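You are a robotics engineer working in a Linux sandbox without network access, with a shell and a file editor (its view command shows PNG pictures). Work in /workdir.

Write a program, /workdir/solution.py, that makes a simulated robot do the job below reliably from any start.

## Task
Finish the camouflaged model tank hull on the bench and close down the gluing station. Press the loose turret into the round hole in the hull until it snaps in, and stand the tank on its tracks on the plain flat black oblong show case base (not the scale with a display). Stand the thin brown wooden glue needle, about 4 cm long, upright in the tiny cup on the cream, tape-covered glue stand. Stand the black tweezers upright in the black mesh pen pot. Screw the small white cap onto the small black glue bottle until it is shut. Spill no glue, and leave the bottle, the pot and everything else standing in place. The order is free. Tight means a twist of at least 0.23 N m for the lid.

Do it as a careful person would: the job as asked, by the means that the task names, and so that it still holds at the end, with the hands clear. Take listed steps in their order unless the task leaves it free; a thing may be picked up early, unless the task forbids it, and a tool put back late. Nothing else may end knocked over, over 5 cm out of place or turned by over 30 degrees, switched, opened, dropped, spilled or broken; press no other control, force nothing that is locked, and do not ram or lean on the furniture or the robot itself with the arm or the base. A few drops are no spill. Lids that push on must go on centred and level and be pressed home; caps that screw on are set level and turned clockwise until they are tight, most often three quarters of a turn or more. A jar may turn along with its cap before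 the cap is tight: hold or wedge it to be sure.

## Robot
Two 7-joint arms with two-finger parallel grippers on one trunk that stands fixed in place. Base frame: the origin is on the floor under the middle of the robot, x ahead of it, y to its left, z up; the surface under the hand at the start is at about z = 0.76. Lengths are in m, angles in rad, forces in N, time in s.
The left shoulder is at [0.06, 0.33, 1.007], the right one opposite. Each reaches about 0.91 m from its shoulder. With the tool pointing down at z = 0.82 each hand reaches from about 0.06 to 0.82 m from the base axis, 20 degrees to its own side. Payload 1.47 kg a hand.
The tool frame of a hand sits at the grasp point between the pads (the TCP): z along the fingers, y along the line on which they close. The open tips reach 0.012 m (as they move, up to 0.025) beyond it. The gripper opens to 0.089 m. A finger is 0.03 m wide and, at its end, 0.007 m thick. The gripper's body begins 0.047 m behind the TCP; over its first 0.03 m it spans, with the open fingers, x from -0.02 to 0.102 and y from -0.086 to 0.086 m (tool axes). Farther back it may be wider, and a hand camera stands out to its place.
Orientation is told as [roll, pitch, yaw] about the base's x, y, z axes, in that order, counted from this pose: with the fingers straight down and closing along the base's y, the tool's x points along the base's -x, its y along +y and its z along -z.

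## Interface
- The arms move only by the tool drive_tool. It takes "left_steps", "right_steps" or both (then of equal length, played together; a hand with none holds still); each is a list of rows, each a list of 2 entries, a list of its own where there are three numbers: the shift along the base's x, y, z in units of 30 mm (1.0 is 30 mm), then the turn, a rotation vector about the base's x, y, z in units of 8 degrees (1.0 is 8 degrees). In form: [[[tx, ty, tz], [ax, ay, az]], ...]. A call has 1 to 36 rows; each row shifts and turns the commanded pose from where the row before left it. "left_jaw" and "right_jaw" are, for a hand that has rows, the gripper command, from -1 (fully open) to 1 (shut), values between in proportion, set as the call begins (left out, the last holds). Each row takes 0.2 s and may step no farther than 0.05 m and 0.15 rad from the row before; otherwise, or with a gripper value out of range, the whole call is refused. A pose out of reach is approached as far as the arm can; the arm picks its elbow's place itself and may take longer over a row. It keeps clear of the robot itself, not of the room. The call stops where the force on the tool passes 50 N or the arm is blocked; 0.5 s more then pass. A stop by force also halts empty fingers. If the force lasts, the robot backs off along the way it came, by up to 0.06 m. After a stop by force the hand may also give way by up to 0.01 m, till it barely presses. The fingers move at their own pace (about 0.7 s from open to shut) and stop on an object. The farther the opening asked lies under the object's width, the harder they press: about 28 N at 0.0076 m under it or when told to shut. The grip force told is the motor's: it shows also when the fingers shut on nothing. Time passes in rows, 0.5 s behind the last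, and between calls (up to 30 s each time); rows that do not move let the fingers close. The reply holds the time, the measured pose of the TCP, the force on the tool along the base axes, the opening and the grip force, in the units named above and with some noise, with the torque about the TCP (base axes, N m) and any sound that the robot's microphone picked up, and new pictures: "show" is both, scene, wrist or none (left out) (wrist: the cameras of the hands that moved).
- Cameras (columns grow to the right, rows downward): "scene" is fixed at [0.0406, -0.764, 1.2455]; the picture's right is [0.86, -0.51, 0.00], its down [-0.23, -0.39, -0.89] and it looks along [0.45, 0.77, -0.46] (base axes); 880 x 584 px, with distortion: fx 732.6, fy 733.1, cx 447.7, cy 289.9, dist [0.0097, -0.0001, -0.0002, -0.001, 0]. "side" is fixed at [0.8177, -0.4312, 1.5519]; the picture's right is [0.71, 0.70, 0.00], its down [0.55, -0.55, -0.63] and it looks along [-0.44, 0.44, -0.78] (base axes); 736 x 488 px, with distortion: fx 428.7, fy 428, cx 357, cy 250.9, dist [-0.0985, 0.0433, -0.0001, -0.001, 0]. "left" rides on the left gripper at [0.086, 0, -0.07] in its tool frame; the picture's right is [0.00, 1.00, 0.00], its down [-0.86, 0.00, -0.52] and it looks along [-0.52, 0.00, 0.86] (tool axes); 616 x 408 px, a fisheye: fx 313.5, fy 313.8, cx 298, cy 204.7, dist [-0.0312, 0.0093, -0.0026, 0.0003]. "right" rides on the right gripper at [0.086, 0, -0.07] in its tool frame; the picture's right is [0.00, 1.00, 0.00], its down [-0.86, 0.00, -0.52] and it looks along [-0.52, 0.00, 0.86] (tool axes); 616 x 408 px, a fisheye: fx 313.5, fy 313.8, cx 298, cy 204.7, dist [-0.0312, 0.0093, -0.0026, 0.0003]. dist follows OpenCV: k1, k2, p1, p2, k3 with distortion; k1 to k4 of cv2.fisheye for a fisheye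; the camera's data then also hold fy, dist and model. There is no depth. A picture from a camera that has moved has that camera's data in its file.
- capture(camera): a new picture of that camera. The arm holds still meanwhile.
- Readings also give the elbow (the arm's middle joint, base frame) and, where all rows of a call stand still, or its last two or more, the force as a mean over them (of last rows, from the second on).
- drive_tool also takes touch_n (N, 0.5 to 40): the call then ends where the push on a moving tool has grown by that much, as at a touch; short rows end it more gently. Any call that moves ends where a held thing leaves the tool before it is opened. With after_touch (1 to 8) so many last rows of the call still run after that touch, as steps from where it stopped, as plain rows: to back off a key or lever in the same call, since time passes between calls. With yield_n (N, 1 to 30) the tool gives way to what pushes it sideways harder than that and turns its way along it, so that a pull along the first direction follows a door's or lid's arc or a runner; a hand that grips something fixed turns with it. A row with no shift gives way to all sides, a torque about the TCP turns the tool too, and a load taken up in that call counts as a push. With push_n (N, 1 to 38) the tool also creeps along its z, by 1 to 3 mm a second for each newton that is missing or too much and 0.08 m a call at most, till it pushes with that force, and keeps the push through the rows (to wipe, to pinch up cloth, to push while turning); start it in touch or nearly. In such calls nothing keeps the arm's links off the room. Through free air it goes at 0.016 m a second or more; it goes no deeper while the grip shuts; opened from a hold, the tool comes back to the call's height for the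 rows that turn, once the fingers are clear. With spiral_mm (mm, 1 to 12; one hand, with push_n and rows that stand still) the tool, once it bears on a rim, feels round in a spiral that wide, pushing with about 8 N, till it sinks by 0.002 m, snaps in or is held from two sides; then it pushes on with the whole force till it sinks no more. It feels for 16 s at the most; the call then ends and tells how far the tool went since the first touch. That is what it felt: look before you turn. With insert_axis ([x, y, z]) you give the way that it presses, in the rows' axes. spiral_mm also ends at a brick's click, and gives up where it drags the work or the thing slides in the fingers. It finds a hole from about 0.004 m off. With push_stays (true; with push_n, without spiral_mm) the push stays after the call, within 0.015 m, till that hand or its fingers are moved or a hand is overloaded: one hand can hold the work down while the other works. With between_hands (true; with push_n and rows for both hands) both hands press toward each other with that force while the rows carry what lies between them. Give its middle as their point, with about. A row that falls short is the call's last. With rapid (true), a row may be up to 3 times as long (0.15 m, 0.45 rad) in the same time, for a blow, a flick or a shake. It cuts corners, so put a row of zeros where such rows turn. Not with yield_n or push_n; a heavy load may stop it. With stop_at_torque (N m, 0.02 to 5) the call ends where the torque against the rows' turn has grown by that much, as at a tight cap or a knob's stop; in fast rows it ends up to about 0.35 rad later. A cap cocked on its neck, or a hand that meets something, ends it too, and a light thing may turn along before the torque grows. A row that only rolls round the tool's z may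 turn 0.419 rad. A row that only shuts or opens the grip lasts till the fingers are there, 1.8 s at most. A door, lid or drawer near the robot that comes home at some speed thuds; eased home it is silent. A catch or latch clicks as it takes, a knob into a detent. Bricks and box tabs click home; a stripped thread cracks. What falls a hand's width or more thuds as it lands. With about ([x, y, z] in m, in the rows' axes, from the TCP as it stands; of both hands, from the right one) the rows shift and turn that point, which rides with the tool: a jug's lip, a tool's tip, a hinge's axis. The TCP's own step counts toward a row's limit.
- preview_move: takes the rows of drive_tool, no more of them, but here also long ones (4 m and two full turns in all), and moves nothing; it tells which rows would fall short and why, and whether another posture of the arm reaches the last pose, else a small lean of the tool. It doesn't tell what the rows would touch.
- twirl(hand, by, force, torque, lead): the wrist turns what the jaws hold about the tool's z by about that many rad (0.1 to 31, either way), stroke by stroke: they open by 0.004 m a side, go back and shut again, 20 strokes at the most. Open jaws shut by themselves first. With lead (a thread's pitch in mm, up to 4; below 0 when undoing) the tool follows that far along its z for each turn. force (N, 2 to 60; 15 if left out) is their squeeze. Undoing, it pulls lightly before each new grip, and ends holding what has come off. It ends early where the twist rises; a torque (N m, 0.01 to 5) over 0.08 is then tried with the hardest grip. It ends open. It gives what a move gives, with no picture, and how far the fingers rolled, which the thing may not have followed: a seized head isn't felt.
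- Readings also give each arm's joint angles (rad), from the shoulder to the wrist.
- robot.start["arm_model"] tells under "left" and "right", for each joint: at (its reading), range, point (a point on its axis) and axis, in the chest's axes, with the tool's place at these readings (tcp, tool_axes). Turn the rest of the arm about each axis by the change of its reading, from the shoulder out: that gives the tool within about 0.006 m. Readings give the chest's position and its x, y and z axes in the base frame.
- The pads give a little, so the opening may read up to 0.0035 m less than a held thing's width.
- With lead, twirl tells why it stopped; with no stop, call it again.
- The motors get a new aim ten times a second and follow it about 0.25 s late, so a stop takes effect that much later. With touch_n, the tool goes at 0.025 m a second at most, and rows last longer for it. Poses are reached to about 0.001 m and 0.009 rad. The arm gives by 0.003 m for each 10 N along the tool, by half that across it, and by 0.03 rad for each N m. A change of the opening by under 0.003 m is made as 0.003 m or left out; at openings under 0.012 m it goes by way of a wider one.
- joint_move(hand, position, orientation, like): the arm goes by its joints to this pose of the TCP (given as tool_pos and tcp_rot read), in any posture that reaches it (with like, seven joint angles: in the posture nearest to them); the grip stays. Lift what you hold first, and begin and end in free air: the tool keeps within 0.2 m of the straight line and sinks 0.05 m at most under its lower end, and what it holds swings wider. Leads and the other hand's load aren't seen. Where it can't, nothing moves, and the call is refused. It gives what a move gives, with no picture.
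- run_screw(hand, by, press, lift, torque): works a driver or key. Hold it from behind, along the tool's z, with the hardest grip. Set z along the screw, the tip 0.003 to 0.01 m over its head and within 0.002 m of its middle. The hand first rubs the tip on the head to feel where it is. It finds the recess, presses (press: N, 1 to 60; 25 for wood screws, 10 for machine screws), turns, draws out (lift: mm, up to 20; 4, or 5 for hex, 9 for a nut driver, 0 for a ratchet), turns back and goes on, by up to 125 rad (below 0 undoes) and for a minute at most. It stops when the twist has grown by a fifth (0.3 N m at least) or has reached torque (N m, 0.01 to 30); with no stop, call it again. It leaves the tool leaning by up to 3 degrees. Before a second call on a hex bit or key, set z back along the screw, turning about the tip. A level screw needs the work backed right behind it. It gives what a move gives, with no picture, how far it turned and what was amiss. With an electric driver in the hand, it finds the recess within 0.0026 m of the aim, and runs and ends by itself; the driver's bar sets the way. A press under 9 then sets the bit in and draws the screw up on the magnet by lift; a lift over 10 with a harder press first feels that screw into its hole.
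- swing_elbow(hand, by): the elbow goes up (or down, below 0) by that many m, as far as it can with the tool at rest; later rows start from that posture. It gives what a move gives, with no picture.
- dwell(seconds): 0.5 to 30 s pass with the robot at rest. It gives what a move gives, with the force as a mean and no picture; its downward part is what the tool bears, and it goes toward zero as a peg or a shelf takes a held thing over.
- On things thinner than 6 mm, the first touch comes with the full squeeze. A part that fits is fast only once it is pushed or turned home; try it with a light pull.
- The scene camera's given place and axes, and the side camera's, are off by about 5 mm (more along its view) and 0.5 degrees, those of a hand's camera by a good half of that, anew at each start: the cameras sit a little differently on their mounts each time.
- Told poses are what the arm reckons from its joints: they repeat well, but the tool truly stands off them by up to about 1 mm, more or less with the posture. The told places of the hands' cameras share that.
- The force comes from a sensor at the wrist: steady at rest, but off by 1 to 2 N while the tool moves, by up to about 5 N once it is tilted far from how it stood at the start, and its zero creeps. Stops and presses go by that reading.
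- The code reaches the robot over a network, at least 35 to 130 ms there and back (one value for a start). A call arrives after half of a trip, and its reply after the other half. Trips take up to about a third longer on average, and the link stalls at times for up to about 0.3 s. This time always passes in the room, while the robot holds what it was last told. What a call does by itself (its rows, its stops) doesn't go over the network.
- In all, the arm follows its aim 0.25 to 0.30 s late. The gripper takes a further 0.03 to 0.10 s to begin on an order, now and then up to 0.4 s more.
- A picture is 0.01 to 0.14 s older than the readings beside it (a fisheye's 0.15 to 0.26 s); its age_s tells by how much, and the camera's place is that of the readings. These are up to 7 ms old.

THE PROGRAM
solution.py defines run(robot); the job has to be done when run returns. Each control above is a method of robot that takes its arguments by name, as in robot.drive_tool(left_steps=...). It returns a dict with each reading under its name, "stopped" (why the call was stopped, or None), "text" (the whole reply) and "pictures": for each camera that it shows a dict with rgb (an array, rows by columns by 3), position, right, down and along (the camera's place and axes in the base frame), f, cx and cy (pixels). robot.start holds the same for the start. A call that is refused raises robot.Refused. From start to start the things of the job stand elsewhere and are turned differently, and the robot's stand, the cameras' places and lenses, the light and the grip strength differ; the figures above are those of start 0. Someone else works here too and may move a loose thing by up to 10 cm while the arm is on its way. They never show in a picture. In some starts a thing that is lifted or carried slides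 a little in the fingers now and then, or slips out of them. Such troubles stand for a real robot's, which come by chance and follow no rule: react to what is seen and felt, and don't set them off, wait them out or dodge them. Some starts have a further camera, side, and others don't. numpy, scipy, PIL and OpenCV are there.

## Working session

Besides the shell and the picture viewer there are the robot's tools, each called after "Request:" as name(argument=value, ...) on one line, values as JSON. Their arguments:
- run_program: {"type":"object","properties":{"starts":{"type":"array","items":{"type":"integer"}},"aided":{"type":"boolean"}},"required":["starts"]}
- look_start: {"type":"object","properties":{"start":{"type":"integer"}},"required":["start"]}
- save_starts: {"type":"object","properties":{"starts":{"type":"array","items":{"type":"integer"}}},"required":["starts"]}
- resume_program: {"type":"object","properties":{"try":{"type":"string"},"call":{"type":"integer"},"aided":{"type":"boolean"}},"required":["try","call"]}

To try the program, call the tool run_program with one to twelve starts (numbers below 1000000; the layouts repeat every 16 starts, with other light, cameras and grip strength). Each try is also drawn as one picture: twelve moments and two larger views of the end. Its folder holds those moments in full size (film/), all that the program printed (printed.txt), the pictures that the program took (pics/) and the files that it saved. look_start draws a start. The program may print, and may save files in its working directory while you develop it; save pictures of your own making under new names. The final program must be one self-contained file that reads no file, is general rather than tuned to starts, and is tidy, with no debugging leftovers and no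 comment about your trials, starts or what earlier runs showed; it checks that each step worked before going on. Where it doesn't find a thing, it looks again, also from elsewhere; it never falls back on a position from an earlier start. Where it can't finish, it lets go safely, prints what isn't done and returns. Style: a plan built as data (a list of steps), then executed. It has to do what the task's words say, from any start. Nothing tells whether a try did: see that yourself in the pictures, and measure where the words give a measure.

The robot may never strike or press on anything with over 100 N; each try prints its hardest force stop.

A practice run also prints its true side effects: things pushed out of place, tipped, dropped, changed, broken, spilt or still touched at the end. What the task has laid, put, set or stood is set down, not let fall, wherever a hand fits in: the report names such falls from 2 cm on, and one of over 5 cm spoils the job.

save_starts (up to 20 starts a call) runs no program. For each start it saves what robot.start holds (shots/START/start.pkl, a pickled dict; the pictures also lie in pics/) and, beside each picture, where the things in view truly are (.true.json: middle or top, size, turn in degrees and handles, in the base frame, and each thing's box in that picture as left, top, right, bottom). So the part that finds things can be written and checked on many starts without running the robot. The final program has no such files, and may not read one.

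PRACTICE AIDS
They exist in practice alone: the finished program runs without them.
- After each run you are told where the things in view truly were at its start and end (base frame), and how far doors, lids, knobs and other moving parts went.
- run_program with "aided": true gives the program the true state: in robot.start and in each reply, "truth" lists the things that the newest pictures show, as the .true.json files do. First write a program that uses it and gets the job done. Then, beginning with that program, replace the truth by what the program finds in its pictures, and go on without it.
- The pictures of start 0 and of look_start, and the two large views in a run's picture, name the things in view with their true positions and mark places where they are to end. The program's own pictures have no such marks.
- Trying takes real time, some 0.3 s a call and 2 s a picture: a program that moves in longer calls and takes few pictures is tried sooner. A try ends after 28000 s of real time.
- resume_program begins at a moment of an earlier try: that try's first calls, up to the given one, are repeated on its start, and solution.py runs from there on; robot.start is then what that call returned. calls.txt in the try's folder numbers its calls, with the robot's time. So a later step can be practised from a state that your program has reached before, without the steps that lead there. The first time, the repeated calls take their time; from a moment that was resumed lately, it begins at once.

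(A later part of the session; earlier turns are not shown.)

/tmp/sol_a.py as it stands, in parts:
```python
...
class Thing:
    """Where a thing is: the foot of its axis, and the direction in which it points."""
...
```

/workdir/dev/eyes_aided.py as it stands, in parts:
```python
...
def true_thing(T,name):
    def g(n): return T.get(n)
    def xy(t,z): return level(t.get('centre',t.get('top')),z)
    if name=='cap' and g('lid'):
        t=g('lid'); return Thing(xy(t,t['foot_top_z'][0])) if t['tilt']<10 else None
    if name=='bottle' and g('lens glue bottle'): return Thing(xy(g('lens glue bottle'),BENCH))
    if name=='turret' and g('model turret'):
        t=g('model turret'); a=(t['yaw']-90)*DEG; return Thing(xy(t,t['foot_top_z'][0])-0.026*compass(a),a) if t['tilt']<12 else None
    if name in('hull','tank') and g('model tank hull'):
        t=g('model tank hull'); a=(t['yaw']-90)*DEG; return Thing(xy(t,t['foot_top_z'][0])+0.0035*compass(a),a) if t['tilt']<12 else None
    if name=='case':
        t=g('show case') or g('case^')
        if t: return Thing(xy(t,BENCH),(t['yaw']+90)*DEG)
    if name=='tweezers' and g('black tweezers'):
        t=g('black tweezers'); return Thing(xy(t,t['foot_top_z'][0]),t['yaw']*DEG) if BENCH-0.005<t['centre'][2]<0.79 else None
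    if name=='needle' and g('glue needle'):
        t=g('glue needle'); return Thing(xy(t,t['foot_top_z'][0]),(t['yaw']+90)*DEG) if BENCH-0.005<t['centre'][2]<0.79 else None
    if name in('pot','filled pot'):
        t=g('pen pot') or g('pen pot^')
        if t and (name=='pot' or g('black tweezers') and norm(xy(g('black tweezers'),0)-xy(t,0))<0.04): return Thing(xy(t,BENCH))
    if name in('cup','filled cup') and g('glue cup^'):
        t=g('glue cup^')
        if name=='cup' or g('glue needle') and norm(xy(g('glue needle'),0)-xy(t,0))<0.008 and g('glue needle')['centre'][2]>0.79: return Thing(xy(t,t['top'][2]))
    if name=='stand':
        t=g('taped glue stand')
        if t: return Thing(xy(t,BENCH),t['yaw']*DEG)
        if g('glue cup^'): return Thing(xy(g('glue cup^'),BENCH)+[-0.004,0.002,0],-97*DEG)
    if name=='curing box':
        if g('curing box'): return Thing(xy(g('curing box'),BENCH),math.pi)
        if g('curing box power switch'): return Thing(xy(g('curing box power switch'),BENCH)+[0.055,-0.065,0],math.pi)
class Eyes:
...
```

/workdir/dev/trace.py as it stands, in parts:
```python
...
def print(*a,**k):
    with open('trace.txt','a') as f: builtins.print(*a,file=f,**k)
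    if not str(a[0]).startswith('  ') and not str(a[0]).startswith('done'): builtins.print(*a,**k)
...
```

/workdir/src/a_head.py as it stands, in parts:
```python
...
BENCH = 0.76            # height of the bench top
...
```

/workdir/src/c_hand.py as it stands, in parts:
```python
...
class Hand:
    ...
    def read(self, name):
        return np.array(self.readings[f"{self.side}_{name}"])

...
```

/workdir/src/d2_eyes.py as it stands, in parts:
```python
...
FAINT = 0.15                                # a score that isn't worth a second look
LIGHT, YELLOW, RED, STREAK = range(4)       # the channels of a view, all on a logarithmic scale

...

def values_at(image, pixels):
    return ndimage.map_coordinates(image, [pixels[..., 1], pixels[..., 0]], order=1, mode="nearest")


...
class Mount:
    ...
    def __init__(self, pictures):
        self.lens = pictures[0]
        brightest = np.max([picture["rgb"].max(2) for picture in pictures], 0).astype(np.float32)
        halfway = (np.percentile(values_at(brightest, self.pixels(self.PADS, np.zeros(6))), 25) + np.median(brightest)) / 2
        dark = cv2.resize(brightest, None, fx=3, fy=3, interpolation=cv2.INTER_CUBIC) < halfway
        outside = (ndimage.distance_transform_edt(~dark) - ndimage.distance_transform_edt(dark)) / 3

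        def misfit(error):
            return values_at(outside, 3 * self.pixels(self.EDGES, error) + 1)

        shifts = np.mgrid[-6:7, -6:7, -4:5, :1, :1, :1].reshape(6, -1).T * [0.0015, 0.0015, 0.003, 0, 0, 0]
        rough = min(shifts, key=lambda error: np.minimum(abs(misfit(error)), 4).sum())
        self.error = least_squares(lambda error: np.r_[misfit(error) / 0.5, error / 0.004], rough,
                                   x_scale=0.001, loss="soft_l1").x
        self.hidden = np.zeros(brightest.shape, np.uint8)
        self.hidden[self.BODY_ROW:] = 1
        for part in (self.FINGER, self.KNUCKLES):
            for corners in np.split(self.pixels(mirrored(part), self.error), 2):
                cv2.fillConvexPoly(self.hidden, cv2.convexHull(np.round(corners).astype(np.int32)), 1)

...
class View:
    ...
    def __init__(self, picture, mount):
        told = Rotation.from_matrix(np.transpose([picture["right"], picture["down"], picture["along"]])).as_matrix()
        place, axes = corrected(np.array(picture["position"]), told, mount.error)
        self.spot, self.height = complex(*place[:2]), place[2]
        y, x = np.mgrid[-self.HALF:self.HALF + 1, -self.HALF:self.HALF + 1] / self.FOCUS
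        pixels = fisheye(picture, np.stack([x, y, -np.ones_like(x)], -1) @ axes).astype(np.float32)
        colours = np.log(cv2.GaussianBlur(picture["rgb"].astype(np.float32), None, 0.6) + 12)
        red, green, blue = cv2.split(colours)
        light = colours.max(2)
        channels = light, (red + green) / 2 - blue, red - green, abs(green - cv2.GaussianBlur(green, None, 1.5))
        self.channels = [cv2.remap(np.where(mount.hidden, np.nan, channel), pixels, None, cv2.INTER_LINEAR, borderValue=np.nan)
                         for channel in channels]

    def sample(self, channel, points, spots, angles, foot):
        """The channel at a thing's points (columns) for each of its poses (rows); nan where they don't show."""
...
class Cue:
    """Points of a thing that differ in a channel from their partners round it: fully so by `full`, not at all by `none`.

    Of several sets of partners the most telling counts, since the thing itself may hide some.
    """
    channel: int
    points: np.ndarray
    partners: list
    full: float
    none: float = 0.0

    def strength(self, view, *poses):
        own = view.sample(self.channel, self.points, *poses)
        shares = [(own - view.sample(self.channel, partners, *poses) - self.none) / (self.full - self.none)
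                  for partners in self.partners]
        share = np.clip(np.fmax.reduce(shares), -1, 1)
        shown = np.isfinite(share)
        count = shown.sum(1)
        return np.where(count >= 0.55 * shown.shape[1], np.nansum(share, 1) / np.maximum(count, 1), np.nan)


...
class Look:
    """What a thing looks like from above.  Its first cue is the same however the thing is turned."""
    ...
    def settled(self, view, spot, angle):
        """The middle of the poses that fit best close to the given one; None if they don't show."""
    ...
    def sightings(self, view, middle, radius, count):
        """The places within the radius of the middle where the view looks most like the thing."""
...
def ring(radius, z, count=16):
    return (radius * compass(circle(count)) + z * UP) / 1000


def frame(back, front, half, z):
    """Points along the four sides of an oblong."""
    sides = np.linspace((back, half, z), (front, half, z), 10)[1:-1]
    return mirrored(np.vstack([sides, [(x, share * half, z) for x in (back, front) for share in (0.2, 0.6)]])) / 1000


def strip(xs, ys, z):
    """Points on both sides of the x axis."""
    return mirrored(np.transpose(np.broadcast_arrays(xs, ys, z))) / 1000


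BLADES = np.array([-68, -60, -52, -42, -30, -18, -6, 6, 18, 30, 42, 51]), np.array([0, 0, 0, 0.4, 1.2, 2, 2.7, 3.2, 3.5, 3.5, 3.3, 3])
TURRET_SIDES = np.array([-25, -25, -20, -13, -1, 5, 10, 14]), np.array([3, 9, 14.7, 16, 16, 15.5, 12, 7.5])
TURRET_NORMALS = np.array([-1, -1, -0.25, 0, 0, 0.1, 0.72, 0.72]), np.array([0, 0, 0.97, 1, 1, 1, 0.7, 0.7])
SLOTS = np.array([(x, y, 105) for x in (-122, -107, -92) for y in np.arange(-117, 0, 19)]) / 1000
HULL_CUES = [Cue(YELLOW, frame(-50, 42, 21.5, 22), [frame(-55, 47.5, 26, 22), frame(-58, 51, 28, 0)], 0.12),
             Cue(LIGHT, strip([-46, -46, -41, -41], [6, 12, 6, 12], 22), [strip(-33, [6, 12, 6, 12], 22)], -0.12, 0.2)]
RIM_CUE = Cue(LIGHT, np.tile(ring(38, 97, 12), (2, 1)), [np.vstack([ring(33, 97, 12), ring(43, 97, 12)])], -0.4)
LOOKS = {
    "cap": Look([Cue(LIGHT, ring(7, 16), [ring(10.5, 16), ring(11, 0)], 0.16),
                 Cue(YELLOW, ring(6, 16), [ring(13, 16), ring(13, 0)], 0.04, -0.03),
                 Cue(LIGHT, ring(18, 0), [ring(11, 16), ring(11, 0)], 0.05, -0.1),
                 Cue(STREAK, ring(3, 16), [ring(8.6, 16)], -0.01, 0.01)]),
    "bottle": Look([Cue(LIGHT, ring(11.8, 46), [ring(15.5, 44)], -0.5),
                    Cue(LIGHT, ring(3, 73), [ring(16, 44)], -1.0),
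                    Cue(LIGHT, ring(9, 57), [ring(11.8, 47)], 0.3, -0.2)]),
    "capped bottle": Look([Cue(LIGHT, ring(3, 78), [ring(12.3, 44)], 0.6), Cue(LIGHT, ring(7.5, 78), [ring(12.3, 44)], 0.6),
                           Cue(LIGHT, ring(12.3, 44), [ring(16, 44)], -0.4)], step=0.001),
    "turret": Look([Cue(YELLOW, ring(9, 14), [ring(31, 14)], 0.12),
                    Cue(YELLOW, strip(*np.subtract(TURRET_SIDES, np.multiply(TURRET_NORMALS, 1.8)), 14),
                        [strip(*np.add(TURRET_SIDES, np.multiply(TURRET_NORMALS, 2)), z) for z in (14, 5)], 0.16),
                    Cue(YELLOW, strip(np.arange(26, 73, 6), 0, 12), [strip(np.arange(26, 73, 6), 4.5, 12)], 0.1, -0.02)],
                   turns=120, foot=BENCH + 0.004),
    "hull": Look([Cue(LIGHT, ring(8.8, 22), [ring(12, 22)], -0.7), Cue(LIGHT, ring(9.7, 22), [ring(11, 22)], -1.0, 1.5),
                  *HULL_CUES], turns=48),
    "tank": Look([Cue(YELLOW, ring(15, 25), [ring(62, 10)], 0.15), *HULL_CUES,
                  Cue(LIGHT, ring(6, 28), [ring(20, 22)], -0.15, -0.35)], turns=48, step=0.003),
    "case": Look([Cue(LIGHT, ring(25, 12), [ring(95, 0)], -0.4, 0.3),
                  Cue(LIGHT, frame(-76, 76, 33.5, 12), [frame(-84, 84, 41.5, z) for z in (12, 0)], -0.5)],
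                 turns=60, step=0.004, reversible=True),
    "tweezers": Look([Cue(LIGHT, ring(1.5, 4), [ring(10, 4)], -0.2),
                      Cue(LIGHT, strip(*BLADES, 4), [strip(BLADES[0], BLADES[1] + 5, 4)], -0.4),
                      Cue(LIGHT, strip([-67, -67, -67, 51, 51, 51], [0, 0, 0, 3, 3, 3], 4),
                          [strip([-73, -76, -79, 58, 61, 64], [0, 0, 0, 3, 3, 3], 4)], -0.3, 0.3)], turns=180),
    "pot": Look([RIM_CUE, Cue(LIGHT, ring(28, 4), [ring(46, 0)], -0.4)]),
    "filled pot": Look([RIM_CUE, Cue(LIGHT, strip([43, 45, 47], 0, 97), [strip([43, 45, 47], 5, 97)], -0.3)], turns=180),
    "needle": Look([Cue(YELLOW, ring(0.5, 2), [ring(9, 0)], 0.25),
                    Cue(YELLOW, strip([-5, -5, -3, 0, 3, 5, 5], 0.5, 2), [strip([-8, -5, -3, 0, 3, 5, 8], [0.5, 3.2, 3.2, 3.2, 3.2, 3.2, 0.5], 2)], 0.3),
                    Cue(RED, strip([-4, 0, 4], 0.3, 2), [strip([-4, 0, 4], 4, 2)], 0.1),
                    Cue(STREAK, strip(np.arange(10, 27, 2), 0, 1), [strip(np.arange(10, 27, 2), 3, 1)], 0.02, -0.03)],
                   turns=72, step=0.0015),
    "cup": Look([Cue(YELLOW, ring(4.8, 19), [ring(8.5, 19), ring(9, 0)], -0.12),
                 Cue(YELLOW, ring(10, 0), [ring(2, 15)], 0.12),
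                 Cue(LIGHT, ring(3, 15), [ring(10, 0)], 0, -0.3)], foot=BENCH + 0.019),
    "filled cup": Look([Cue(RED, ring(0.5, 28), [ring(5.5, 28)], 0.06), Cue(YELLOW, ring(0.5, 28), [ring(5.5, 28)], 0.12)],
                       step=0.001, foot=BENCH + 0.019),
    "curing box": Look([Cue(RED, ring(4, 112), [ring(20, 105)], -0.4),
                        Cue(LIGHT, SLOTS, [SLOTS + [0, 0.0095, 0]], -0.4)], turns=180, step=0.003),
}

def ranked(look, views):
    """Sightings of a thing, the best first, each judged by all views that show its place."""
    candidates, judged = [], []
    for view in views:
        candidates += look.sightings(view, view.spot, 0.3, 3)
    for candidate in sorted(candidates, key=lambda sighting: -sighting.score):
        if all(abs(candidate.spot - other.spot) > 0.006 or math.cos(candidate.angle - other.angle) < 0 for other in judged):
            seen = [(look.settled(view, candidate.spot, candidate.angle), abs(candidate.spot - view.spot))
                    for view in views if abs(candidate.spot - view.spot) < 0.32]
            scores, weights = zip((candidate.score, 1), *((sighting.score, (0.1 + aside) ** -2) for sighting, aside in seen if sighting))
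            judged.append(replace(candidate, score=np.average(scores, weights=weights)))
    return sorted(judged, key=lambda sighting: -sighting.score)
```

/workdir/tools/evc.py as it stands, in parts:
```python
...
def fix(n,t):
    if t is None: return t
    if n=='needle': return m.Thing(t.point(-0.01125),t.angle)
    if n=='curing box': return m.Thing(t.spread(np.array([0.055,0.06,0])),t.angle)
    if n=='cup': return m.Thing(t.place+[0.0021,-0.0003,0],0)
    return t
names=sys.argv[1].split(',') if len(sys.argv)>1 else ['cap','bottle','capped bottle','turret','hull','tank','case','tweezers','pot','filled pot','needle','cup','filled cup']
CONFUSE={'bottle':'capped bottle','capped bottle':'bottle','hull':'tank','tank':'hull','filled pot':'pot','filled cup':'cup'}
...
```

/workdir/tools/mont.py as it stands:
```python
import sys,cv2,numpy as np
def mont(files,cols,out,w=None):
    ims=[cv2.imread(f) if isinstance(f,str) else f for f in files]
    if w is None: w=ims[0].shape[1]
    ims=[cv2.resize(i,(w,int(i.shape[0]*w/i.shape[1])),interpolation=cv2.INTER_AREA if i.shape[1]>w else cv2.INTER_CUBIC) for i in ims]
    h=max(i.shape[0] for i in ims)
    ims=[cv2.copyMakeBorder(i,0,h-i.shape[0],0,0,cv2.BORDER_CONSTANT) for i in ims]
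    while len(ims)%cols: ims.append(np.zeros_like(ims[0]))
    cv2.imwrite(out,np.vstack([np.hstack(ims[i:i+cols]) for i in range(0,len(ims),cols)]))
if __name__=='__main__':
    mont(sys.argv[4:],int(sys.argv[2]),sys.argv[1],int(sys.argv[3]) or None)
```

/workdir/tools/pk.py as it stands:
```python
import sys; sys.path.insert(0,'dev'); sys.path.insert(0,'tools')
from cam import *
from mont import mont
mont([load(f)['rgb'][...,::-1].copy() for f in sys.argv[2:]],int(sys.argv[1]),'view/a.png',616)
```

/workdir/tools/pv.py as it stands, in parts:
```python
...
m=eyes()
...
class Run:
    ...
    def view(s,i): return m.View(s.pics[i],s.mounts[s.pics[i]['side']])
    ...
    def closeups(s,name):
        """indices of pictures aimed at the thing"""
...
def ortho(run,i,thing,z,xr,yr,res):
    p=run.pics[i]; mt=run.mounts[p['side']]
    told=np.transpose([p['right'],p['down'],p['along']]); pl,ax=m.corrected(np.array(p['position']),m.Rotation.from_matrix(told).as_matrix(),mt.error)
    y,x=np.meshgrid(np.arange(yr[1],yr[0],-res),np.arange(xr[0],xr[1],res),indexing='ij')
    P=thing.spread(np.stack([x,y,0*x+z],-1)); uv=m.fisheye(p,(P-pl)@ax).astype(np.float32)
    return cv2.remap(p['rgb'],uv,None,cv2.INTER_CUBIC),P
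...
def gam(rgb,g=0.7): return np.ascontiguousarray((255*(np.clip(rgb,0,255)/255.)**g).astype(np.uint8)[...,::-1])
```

View /workdir/view/a.png

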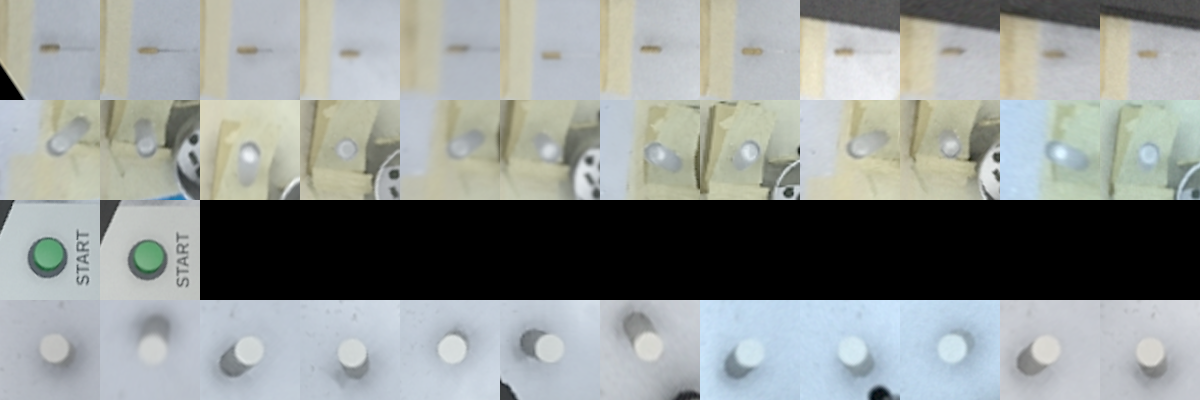

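```bash
cd /workdir; cat > tools/cands.py <<'EOF'
"""cands.py name:run ...: the best candidates of the survey"""
from pv import *
from evc import fix
rows=[]
for a in sys.argv[1:]:
    n,p=a.split(':'); L=m.LOOKS[n]; r=Run('runs/'+p.replace('s','_start')); V=[r.view(i) for i in range(8)]; t=fix(n,m.true_thing(r.T0,n)); c=complex(*t.place[:2])
    half={'tweezers':.085,'case':.11,'turret':.085,'hull':.07,'curing box':.17}.get(n,.03); row=[]
    for s in m.ranked(L,V)[:8]:
        th=m.Thing(np.array([s.spot.real,s.spot.imag,L.foot]),s.angle); i=min((i for i in range(8) if L.settled(V[i],s.spot,s.angle)),key=lambda i:abs(V[i].spot-s.spot),default=0)
        im=gam(ortho(r,i,th,L.cues[0].points[0,2],(-half,half),(-half*.7,half*.7),half/75)[0])[:104,:149].copy()
        cv2.putText(im,'%.2f %.2f,%.2f'%(s.score,s.spot.real,s.spot.imag),(2,12),0,.42,(0,160,0) if abs(s.spot-c)<.008 else (0,0,255)); row.append(im)
    rows.append(np.hstack(row+[np.zeros((104,149,3),np.uint8)]*(8-len(row))))
cv2.imwrite('view/a.png',np.vstack(rows))
EOF
export OMP_NUM_THREADS=1; python tools/cands.py needle:030s1 needle:035s12 needle:035s9 cup:031s2 cup:035s9 cap:035s8 cap:035s11 tweezers:035s12 tweezers:035s8 tweezers:035s14 case:035s15 case:035s14 2>&1 | tail -3
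```

```text
(no output)
```

View /workdir/view/a.png

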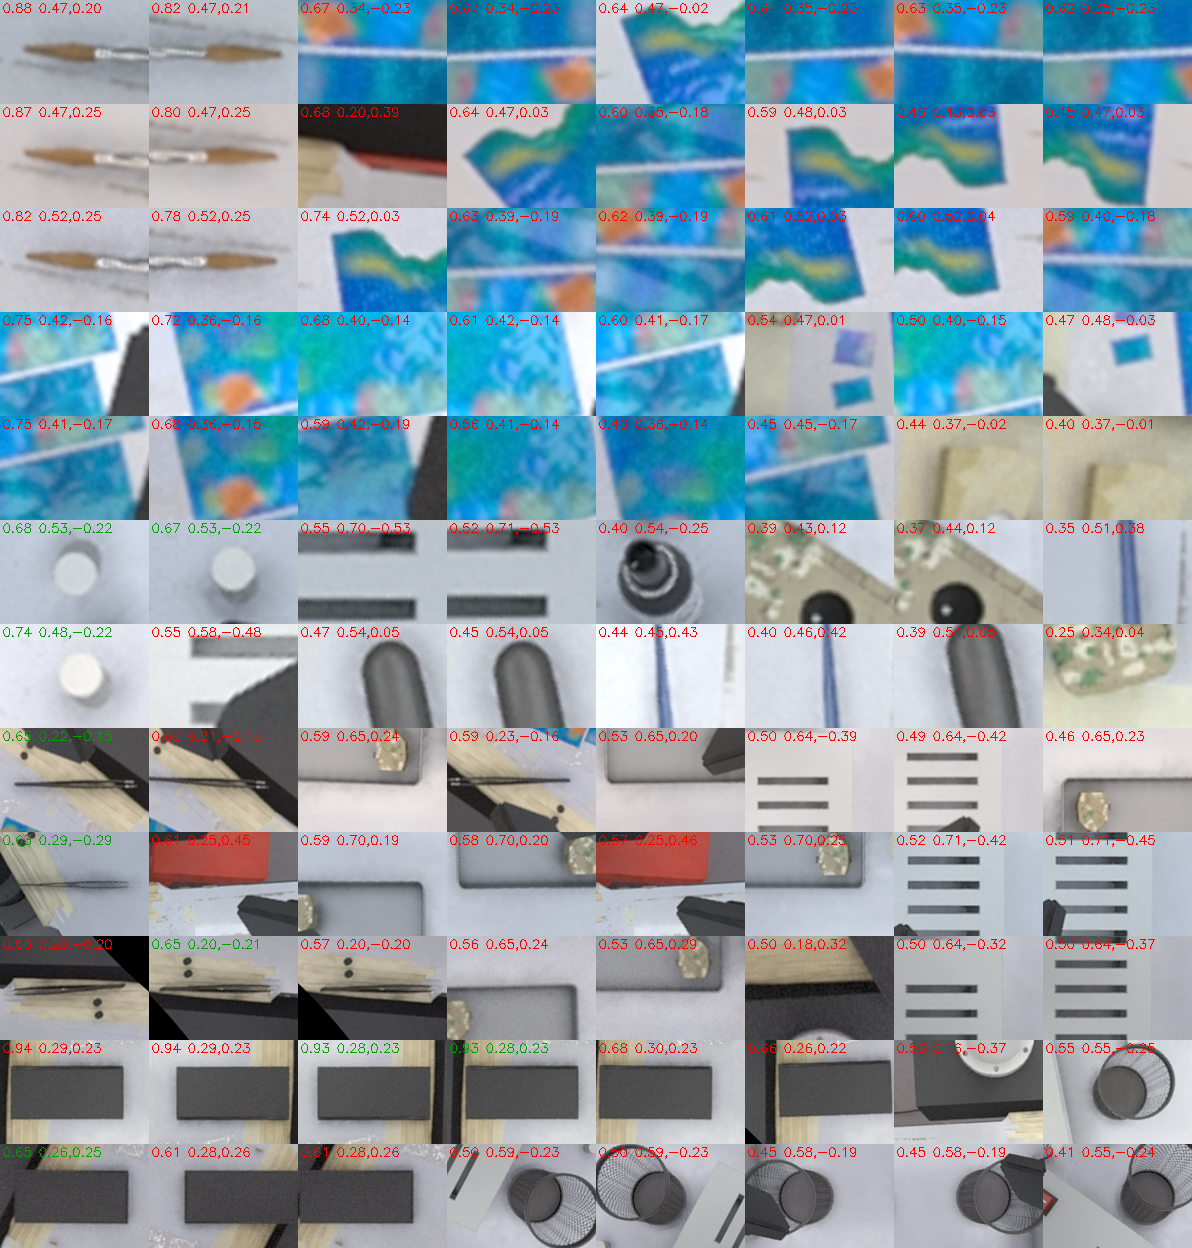

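```bash
cd /workdir; python - <<'EOF'
s=open('src/d2_eyes.py').read()
def rep(a,b):
    global s
    assert a in s,a; s=s.replace(a,b)
rep('''        self.hidden = np.zeros(brightest.shape, np.uint8)
''','''        self.neutral = np.median([log_colours(picture)[:self.BODY_ROW] @ TINTS for picture in pictures], (0, 1, 2))
        self.hidden = np.zeros(brightest.shape, np.uint8)
''')
rep('''def values_at(''','''def log_colours(picture):
    return np.log(cv2.GaussianBlur(picture["rgb"].astype(np.float32), None, 0.6) + 12)


def values_at(''')
rep('''LIGHT, YELLOW, RED, STREAK = range(4) ''','''TINTS = np.float32([[0.5, 0.5, -1], [1, -1, 0]]).T      # from red, green and blue to yellowness and redness
LIGHT, YELLOW, RED, STREAK = range(4) ''')
rep('''        colours = np.log(cv2.GaussianBlur(picture["rgb"].astype(np.float32), None, 0.6) + 12)
        red, green, blue = cv2.split(colours)
        light = colours.max(2)
        channels = light, (red + green) / 2 - blue, red - green, abs(green - cv2.GaussianBlur(green, None, 1.5))
''','''        colours = log_colours(picture)
        tints = np.maximum(colours @ TINTS - mount.neutral, -0.08)      # blue and green count as plain grey
        green = colours[..., 1].copy()
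        channels = colours.max(2), *cv2.split(tints), abs(green - cv2.GaussianBlur(green, None, 1.5))
''')
rep('''    Of several sets of partners the most telling counts, since the thing itself may hide some.
''','''    Of several sets of partners the most telling counts, since the thing itself may hide some.  Without
    partners, the points' own level counts.
''')
rep('''        shares = [(own - view.sample(self.channel, partners, *poses) - self.none) / (self.full - self.none)
                  for partners in self.partners]
''','''        others = [view.sample(self.channel, partners, *poses) for partners in self.partners] or [0]
        shares = [(own - other - self.none) / (self.full - self.none) for other in others]
''')
a=s.index('LOOKS = {'); b=s.index('\n\n\ndef ranked')
s=s[:a]+'''LOOKS = {
    "cap": Look([Cue(LIGHT, ring(7, 16), [ring(10.5, 16), ring(11, 0)], 0.16),
                 Cue(YELLOW, ring(6, 16), [ring(13, 16), ring(13, 0)], 0.04, -0.03),
                 Cue(LIGHT, ring(13, 0), [ring(3, 16)], -0.6, -0.9),
                 Cue(LIGHT, ring(18, 0), [ring(11, 16), ring(11, 0)], 0.05, -0.1),
                 Cue(STREAK, ring(3, 16), [ring(8.6, 16)], -0.01, 0.01)]),
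    "bottle": Look([Cue(LIGHT, ring(11.8, 46), [ring(15.5, 44)], -0.5),
                    Cue(LIGHT, ring(3, 73), [ring(16, 44)], -1.0),
                    Cue(LIGHT, ring(9, 57), [ring(11.8, 47)], 0.3, -0.2)]),
    "capped bottle": Look([Cue(LIGHT, ring(3, 78), [ring(12.3, 44)], 0.6),
                           Cue(LIGHT, ring(7.5, 78), [ring(12.3, 44)], 0.6),
                           Cue(LIGHT, ring(12.3, 44), [ring(16, 44)], -0.4)], step=0.001),
    "turret": Look([Cue(YELLOW, ring(9, 14), [ring(31, 14)], 0.12),
                    Cue(YELLOW, strip(*np.subtract(TURRET_SIDES, np.multiply(TURRET_NORMALS, 1.8)), 14),
                        [strip(*np.add(TURRET_SIDES, np.multiply(TURRET_NORMALS, 2)), z) for z in (14, 5)], 0.2),
                    Cue(YELLOW, strip(np.arange(28, 73, 11), 0, 12), [strip(np.arange(28, 73, 11), 4.5, 12)], 0.1, -0.02)],
                   turns=120, foot=BENCH + 0.004),
    "hull": Look([Cue(LIGHT, ring(8.8, 22), [ring(12, 22)], -0.7), Cue(LIGHT, ring(9.7, 22), [ring(11, 22)], -1.0, 1.5),
                  *HULL_CUES], turns=48),
    "tank": Look([Cue(YELLOW, ring(15, 25), [ring(62, 10)], 0.15), *HULL_CUES,
                  Cue(LIGHT, strip([-12, -8, -4, 0, 4], 3, 28), [strip(-30, [6, 8, 10, 12, 14], 22)], -0.3, -0.5)], turns=48, step=0.003),
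    "case": Look([Cue(LIGHT, ring(25, 12), [ring(95, 0)], -0.4, 0.3),
                  Cue(LIGHT, frame(-77, 77, 34.5, 12), [frame(-83, 83, 40.5, z) for z in (12, 0)], -0.5),
                  Cue(STREAK, frame(-60, 60, 22, 12), [], 0.04, 0.08)], turns=72, step=0.003, reversible=True),
    "tweezers": Look([Cue(LIGHT, ring(1.5, 4), [ring(10, 4)], -0.2),
                      Cue(LIGHT, strip(BLADES[0], 10, 4), [strip(BLADES[0], -10, 4)], -0.15, -0.4),
                      Cue(LIGHT, strip(BLADES[0][7:], BLADES[1][7:], 4), [strip(BLADES[0][7:], 0, 4)], -0.2, 0.5),
                      Cue(LIGHT, strip([-67, -67], 0, 4), [strip([-73, -78], 0, 4)], -0.4, 0.8),
                      Cue(LIGHT, strip([51, 51], 3, 4), [strip([58, 63], 3, 4)], -0.3, 0.6),
                      Cue(LIGHT, strip(*BLADES, 4), [strip(BLADES[0], BLADES[1] + 5, 4)], -0.5)], turns=180),
    "pot": Look([RIM_CUE, Cue(LIGHT, ring(28, 4), [ring(46, 0)], -0.4)]),
    "filled pot": Look([RIM_CUE, Cue(LIGHT, strip([43, 45, 47], 0, 97), [strip([43, 45, 47], 5, 97)], -0.3)], turns=180),
    "needle": Look([Cue(YELLOW, ring(0.5, 2), [ring(9, 0)], 0.2),
                    Cue(STREAK, strip([-22, -16, -12, 34, 40, 46], 1, 1), [], 0.04, 0.08),
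                    Cue(STREAK, strip(np.arange(10, 27, 2), 0, 1), [strip(np.arange(10, 27, 2), 3, 1)], 0.02, -0.03),
                    Cue(RED, strip([-4, 0, 4], 0.3, 2), [strip([-4, 0, 4], 4, 2)], 0.07),
                    Cue(YELLOW, strip([-4, 4], 0, 2), [strip([-8.5, 8.5], 0, 2)], 0.25, -0.1),
                    Cue(YELLOW, strip([-5, -3, 0, 3, 5], 0.3, 2), [strip([-5, -3, 0, 3, 5], 3.5, 2)], 0.22)],
                   turns=72, step=0.0015),
    "cup": Look([Cue(YELLOW, ring(4.8, 19), [ring(8.5, 19), ring(9, 0)], -0.12),
                 Cue(YELLOW, ring(11, 0), [], 0.12, 0.0),
                 Cue(LIGHT, ring(3, 15), [ring(10, 0)], 0, -0.3)], foot=BENCH + 0.019),
    "filled cup": Look([Cue(RED, ring(0.5, 28), [ring(5.5, 28)], 0.06), Cue(YELLOW, ring(0.5, 28), [ring(5.5, 28)], 0.12)],
                       step=0.001, foot=BENCH + 0.019),
    "curing box": Look([Cue(RED, ring(4, 108), [ring(24, 105)], 0.4),
                        Cue(LIGHT, SLOTS, [SLOTS + [0, 0.0095, 0]], -0.4)], turns=180, step=0.003),
}'''+s[b:]
rep("for y in np.arange(-117, 0, 19)]","for y in np.arange(8, 90, 19)]")
open('src/d2_eyes.py','w').write(s)
s=open('tools/evc.py').read()
rep("[0.055,0.06,0]","[0.055,-0.065,0]")
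open('tools/evc.py','w').write(s)
EOF
export OMP_NUM_THREADS=1; python tools/evc.py | cut -c1-200; time python tools/evs.py
```

```text
cap           n17 min 0.99 (035s13:9) med 1.00 alt-gap 0.99 (035s13:9) neg 0.00 | own [-0.2  0.3  0. ] sd [0.6 0.6 0. ] | hand [0.5 0. ] sd [0.5 0.6] | max 1.6 (035s5:9) 0 deg
bottle        n17 min 0.88 (035s5:8) med 0.99 alt-gap 0.88 (035s5:8) neg 0.00 | own [0.1 0.2 0. ] sd [0.6 1.  0. ] | hand [ 0.1 -0. ] sd [0.8 0.8] | max 2.3 (035s12:8) 0 deg
capped bottle n17 min 0.99 (031s5:10) med 1.00 alt-gap 0.99 (031s5:10) neg 0.00 | own [ 0.2 -0.3  0. ] sd [0.8 0.8 0. ] | hand [0.4 0.2] sd [0.6 0.9] | max 2.6 (035s12:10) 0 deg
turret        n21 min 0.91 (031s5:13) med 0.95 alt-gap 0.68 (031s3:15) neg 0.00 | own [ 0.3  1.  -0.3] sd [0.7 1.  0.2] | hand [-0.3 -1. ] sd [0.7 1. ] | max 3.3 (035s9:15) 1 deg
hull          n22 min 0.78 (035s5:16) med 0.97 alt-gap 0.20 (035s5:16) neg 0.00 | own [0.7 0.2 0.2] sd [0.4 0.7 0.5] | hand [0.7 0.1] sd [0.6 0.6] | max 1.9 (035s5:14) 1 deg
tank          n35 min 0.61 (035s5:20) med 0.93 alt-gap 0.08 (035s12:18) neg 0.37 | own [ 0.3 -0.1 -0.1] sd [0.8 0.6 0.8] | hand [ 0.4 -0.1] sd [0.8 0.6] | max 2.0 (035s5:20) 2 deg
case          n18 min 0.58 (035s14:18) med 1.00 alt-gap 0.06 (035s14:18) neg 0.00 | own [-0.1 -0.1  0.1] sd [0.8 0.7 0.4] | hand [ 0.2 -0. ] sd [0.8 0.7] | max 2.0 (031s2:16) 1 deg
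tweezers      n19 min 0.40 (035s12:20) med 0.77 alt-gap 0.12 (035s12:20) neg 0.00 | own [0.8 1.7 0.1] sd [1.4 0.7 0.4] | hand [0.3 0.9] sd [1.6 1.7] | max 5.1 (035s8:20) 1 deg
pot           n19 min 0.95 (031s2:21) med 1.00 alt-gap 0.78 (035s4:19) neg 0.00 | own [ 0.3 -0.   0. ] sd [0.5 0.7 0. ] | hand [0.4 0.2] sd [0.5 0.6] | max 1.7 (035s8:19) 0 deg
filled pot    n16 min 0.97 (031s2:23) med 1.00 alt-gap 0.65 (035s12:21) neg 0.69 | own [0.2 0.2 0. ] sd [0.7 0.4 0. ] | hand [0.2 0. ] sd [0.5 0.6] | max 1.5 (035s9:23) 0 deg
needle        n20 min 0.80 (031s3:12) med 1.00 alt-gap 0.15 (031s3:12) neg 0.00 | own [-0.   0.3  0.3] sd [0.6 0.6 0.5] | hand [-0.   0.3] sd [0.6 0.6] | max 1.5 (035s8:12) 1 deg
cup           n22 min 0.94 (035s10:11) med 0.99 alt-gap 0.50 (035s14:11) neg 0.00 | own [-0.4  0.3  0. ] sd [0.6 0.5 0. ] | hand [-0.2 -0. ] sd [0.7 0.7] | max 1.9 (031s6:12) 0 deg
filled cup    n14 min 1.00 (030s1:21) med 1.00 alt-gap 0.36 (031s3:13) neg 0.67 | own [ 2.1 -0.8  0. ] sd [7.2 6.2 0. ] | hand [1.6 0.1] sd [6.5 7.1] | max 12.9 (035s12:13) 0 deg
cap         true min 0.67 med 0.76 | false max 0.57 med 0.48 | err max 4.5 | cpu 0.9 | worst 035s8 0.68/0.57@(0.661,-0.508) 035s15 0.67/0.49@(0.544,0.054) 031s2 0.70/0.50@(0.706,0.501)
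bottle      true min 0.49 med 0.69 | false max 0.11 med 0.05 | err max 3.9 | cpu 0.5 | worst 030s1 0.49/0.07@(0.548,0.012) 035s13 0.58/0.11@(0.546,0.101) 035s7 0.68/0.11@(0.545,0.057)
turret      true min 0.80 med 0.85 | false max 0.45 med 0.35 | err max 2.9 | cpu 3.2 | worst 035s5 0.84/0.39@(0.141,-0.544) 031s3 0.85/0.40@(0.195,0.474) 035s12 0.87/0.41@(0.195,0.474)
hull        true min 0.67 med 0.76 | false max 0.62 med 0.45 | err max 3.2 | cpu 0.7 | worst 035s14 0.77/0.62@(0.435,0.173)near 035s12 0.68/0.42@(0.342,0.051)near 031s2 0.67/0.41@(0.393,0.050)near
case        true min 0.64 med 0.99 | false max 1.00 med 0.75 | err max 7.3 | cpu 4.5 | worst 035s13 1.00/1.00@(0.317,0.274)near 035s9 0.99/0.97@(0.389,0.223)near 031s2 0.79/0.77@(0.318,0.193)near
tweezers    true min 0.00 med 0.68 | false max 0.56 med 0.36 | err max 5.7 | cpu 6.5 | worst 031s3 0.00/0.48@(0.223,-0.135)near 035s14 0.29/0.30@(0.573,-0.318) 035s12 0.32/0.29@(0.640,-0.389)
pot         true min 0.51 med 0.64 | false max 0.25 med 0.08 | err max 4.3 | cpu 0.6 | worst 035s8 0.52/0.25@(0.698,-0.246)near 035s5 0.54/0.17@(0.639,-0.170)near 031s5 0.57/0.14@(0.639,-0.170)near
needle      true min 0.35 med 0.52 | false max 0.76 med 0.63 | err max 3.1 | cpu 1.8 | worst 031s6 0.36/0.76@(0.520,0.302) 035s14 0.35/0.75@(0.471,0.301) 035s6 0.40/0.66@(0.520,0.301)
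cup         true min 0.90 med 0.93 | false max 1.00 med 0.93 | err max 3.5 | cpu 0.7 | worst 035s10 0.93/1.00@(0.459,-0.310) 031s2 0.93/0.98@(0.527,-0.375) 035s4 0.94/0.98@(0.527,-0.377)
curing box  true min 0.00 med 1.00 | false max 0.94 med 0.50 | err max 7.3 | cpu 0.5 | worst 035s12 0.00/0.94@(0.489,-0.358)near 035s7 0.00/0.92@(0.488,-0.359)near 030s1 0.00/0.46@(0.238,-0.539)
real	3m15.686s
user	5m41.599s
sys	0m29.970s
```

```bash
cd /workdir; cat > tools/at.py <<'EOF'
"""at.py name run x y [angle]: cue strengths of the best sighting near a spot in each view that shows it (x='t': true place)"""
from pv import *
from evc import fix
for a in sys.argv[1:]:
    n,p,*xy=a.split(':'); L=m.LOOKS[n]; r=Run('runs/'+p.replace('s','_start'))
    t=fix(n,m.true_thing(r.T0,n)); c=complex(*map(float,xy)) if xy else complex(*t.place[:2]); o=[]
    for i in list(range(8))+([] if xy else r.closeups(n)[:1]):
        v=r.view(i)
        if abs(v.spot-c)<0.3:
            S=L.sightings(v,c,0.008,1) if xy else [L.settled(v,c,t.angle)]
            for s in filter(None,S): o.append('%d d%.2f %.2f %s'%(i,abs(v.spot-c),s.score,np.round([q.strength(v,np.array([s.spot]),np.array([s.angle]),L.foot)[0] for q in L.cues],2)))
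    print(a,*o,sep='\n   ')
EOF
export OMP_NUM_THREADS=1; python tools/at.py tweezers:035s14 tweezers:035s12 tweezers:035s8 tweezers:035s14:0.573:-0.318 needle:031s6 needle:031s6:0.52:0.302 needle:035s14 needle:035s14:0.471:0.301 "curing box:030s1" tank:035s12 2>&1 | grep -v '^tank'; python tools/pk.py 3 runs/030_start1/00[456]_v.pkl; python -c "
import cv2; a=cv2.imread('view/a.png'); cv2.imwrite('view/a.png',cv2.resize(a,None,fx=.65,fy=.65,interpolation=cv2.INTER_AREA))"
```

```text
tweezers:035s14
   4 d0.18 0.29 [0.56 0.56 0.96 1.   1.   0.94]
   22 d0.00 0.45 [0.89 0.75 0.68 1.   1.   0.98]
tweezers:035s12
   4 d0.21 0.30 [0.83 0.75 0.61 1.   0.96 0.81]
   7 d0.11 0.34 [0.67 0.82 0.72 1.   0.99 0.83]
   20 d0.00 0.40 [0.97 0.82 0.61 1.   0.94 0.84]
tweezers:035s8
   4 d0.05 0.40 [0.97 0.83 0.92 0.69 0.9  0.84]
   20 d0.00 0.49 [0.85 0.92 0.87 0.76 1.   0.92]
tweezers:035s14:0.573:-0.318
   5 d0.02 0.30 [0.96 1.   0.71 1.   0.66 0.67]
needle:031s6
   0 d0.16 0.22 [1.   1.   0.59 0.85 0.74 0.58]
   3 d0.08 0.47 [1.   1.   0.67 1.   0.86 0.82]
   13 d0.01 1.00 [1. 1. 1. 1. 1. 1.]
needle:031s6:0.52:0.302
   1 d0.07 0.74 [1.   0.97 0.84 1.   0.93 0.96]
needle:035s14
   0 d0.17 0.24 [1.   1.   0.65 0.9  0.71 0.58]
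   3 d0.10 0.41 [1.   1.   0.69 0.94 0.81 0.79]
   12 d0.01 1.00 [1. 1. 1. 1. 1. 1.]
needle:035s14:0.471:0.301
   1 d0.11 0.76 [1.   0.95 0.85 1.   0.95 0.98]
curing box:030s1
   0 d0.28 0.78 [0.87 0.84 1.   1.  ]
   3 d0.05 0.03 [ 0.79  0.73  1.   -0.19]
   6 d0.28 0.18 [0.64 0.66 0.82 0.4 ]
   7 d0.15 0.03 [ 0.86  0.83  1.   -0.6 ]
   17 d0.00 0.63 [0.79 0.84 0.89 1.  ]
```

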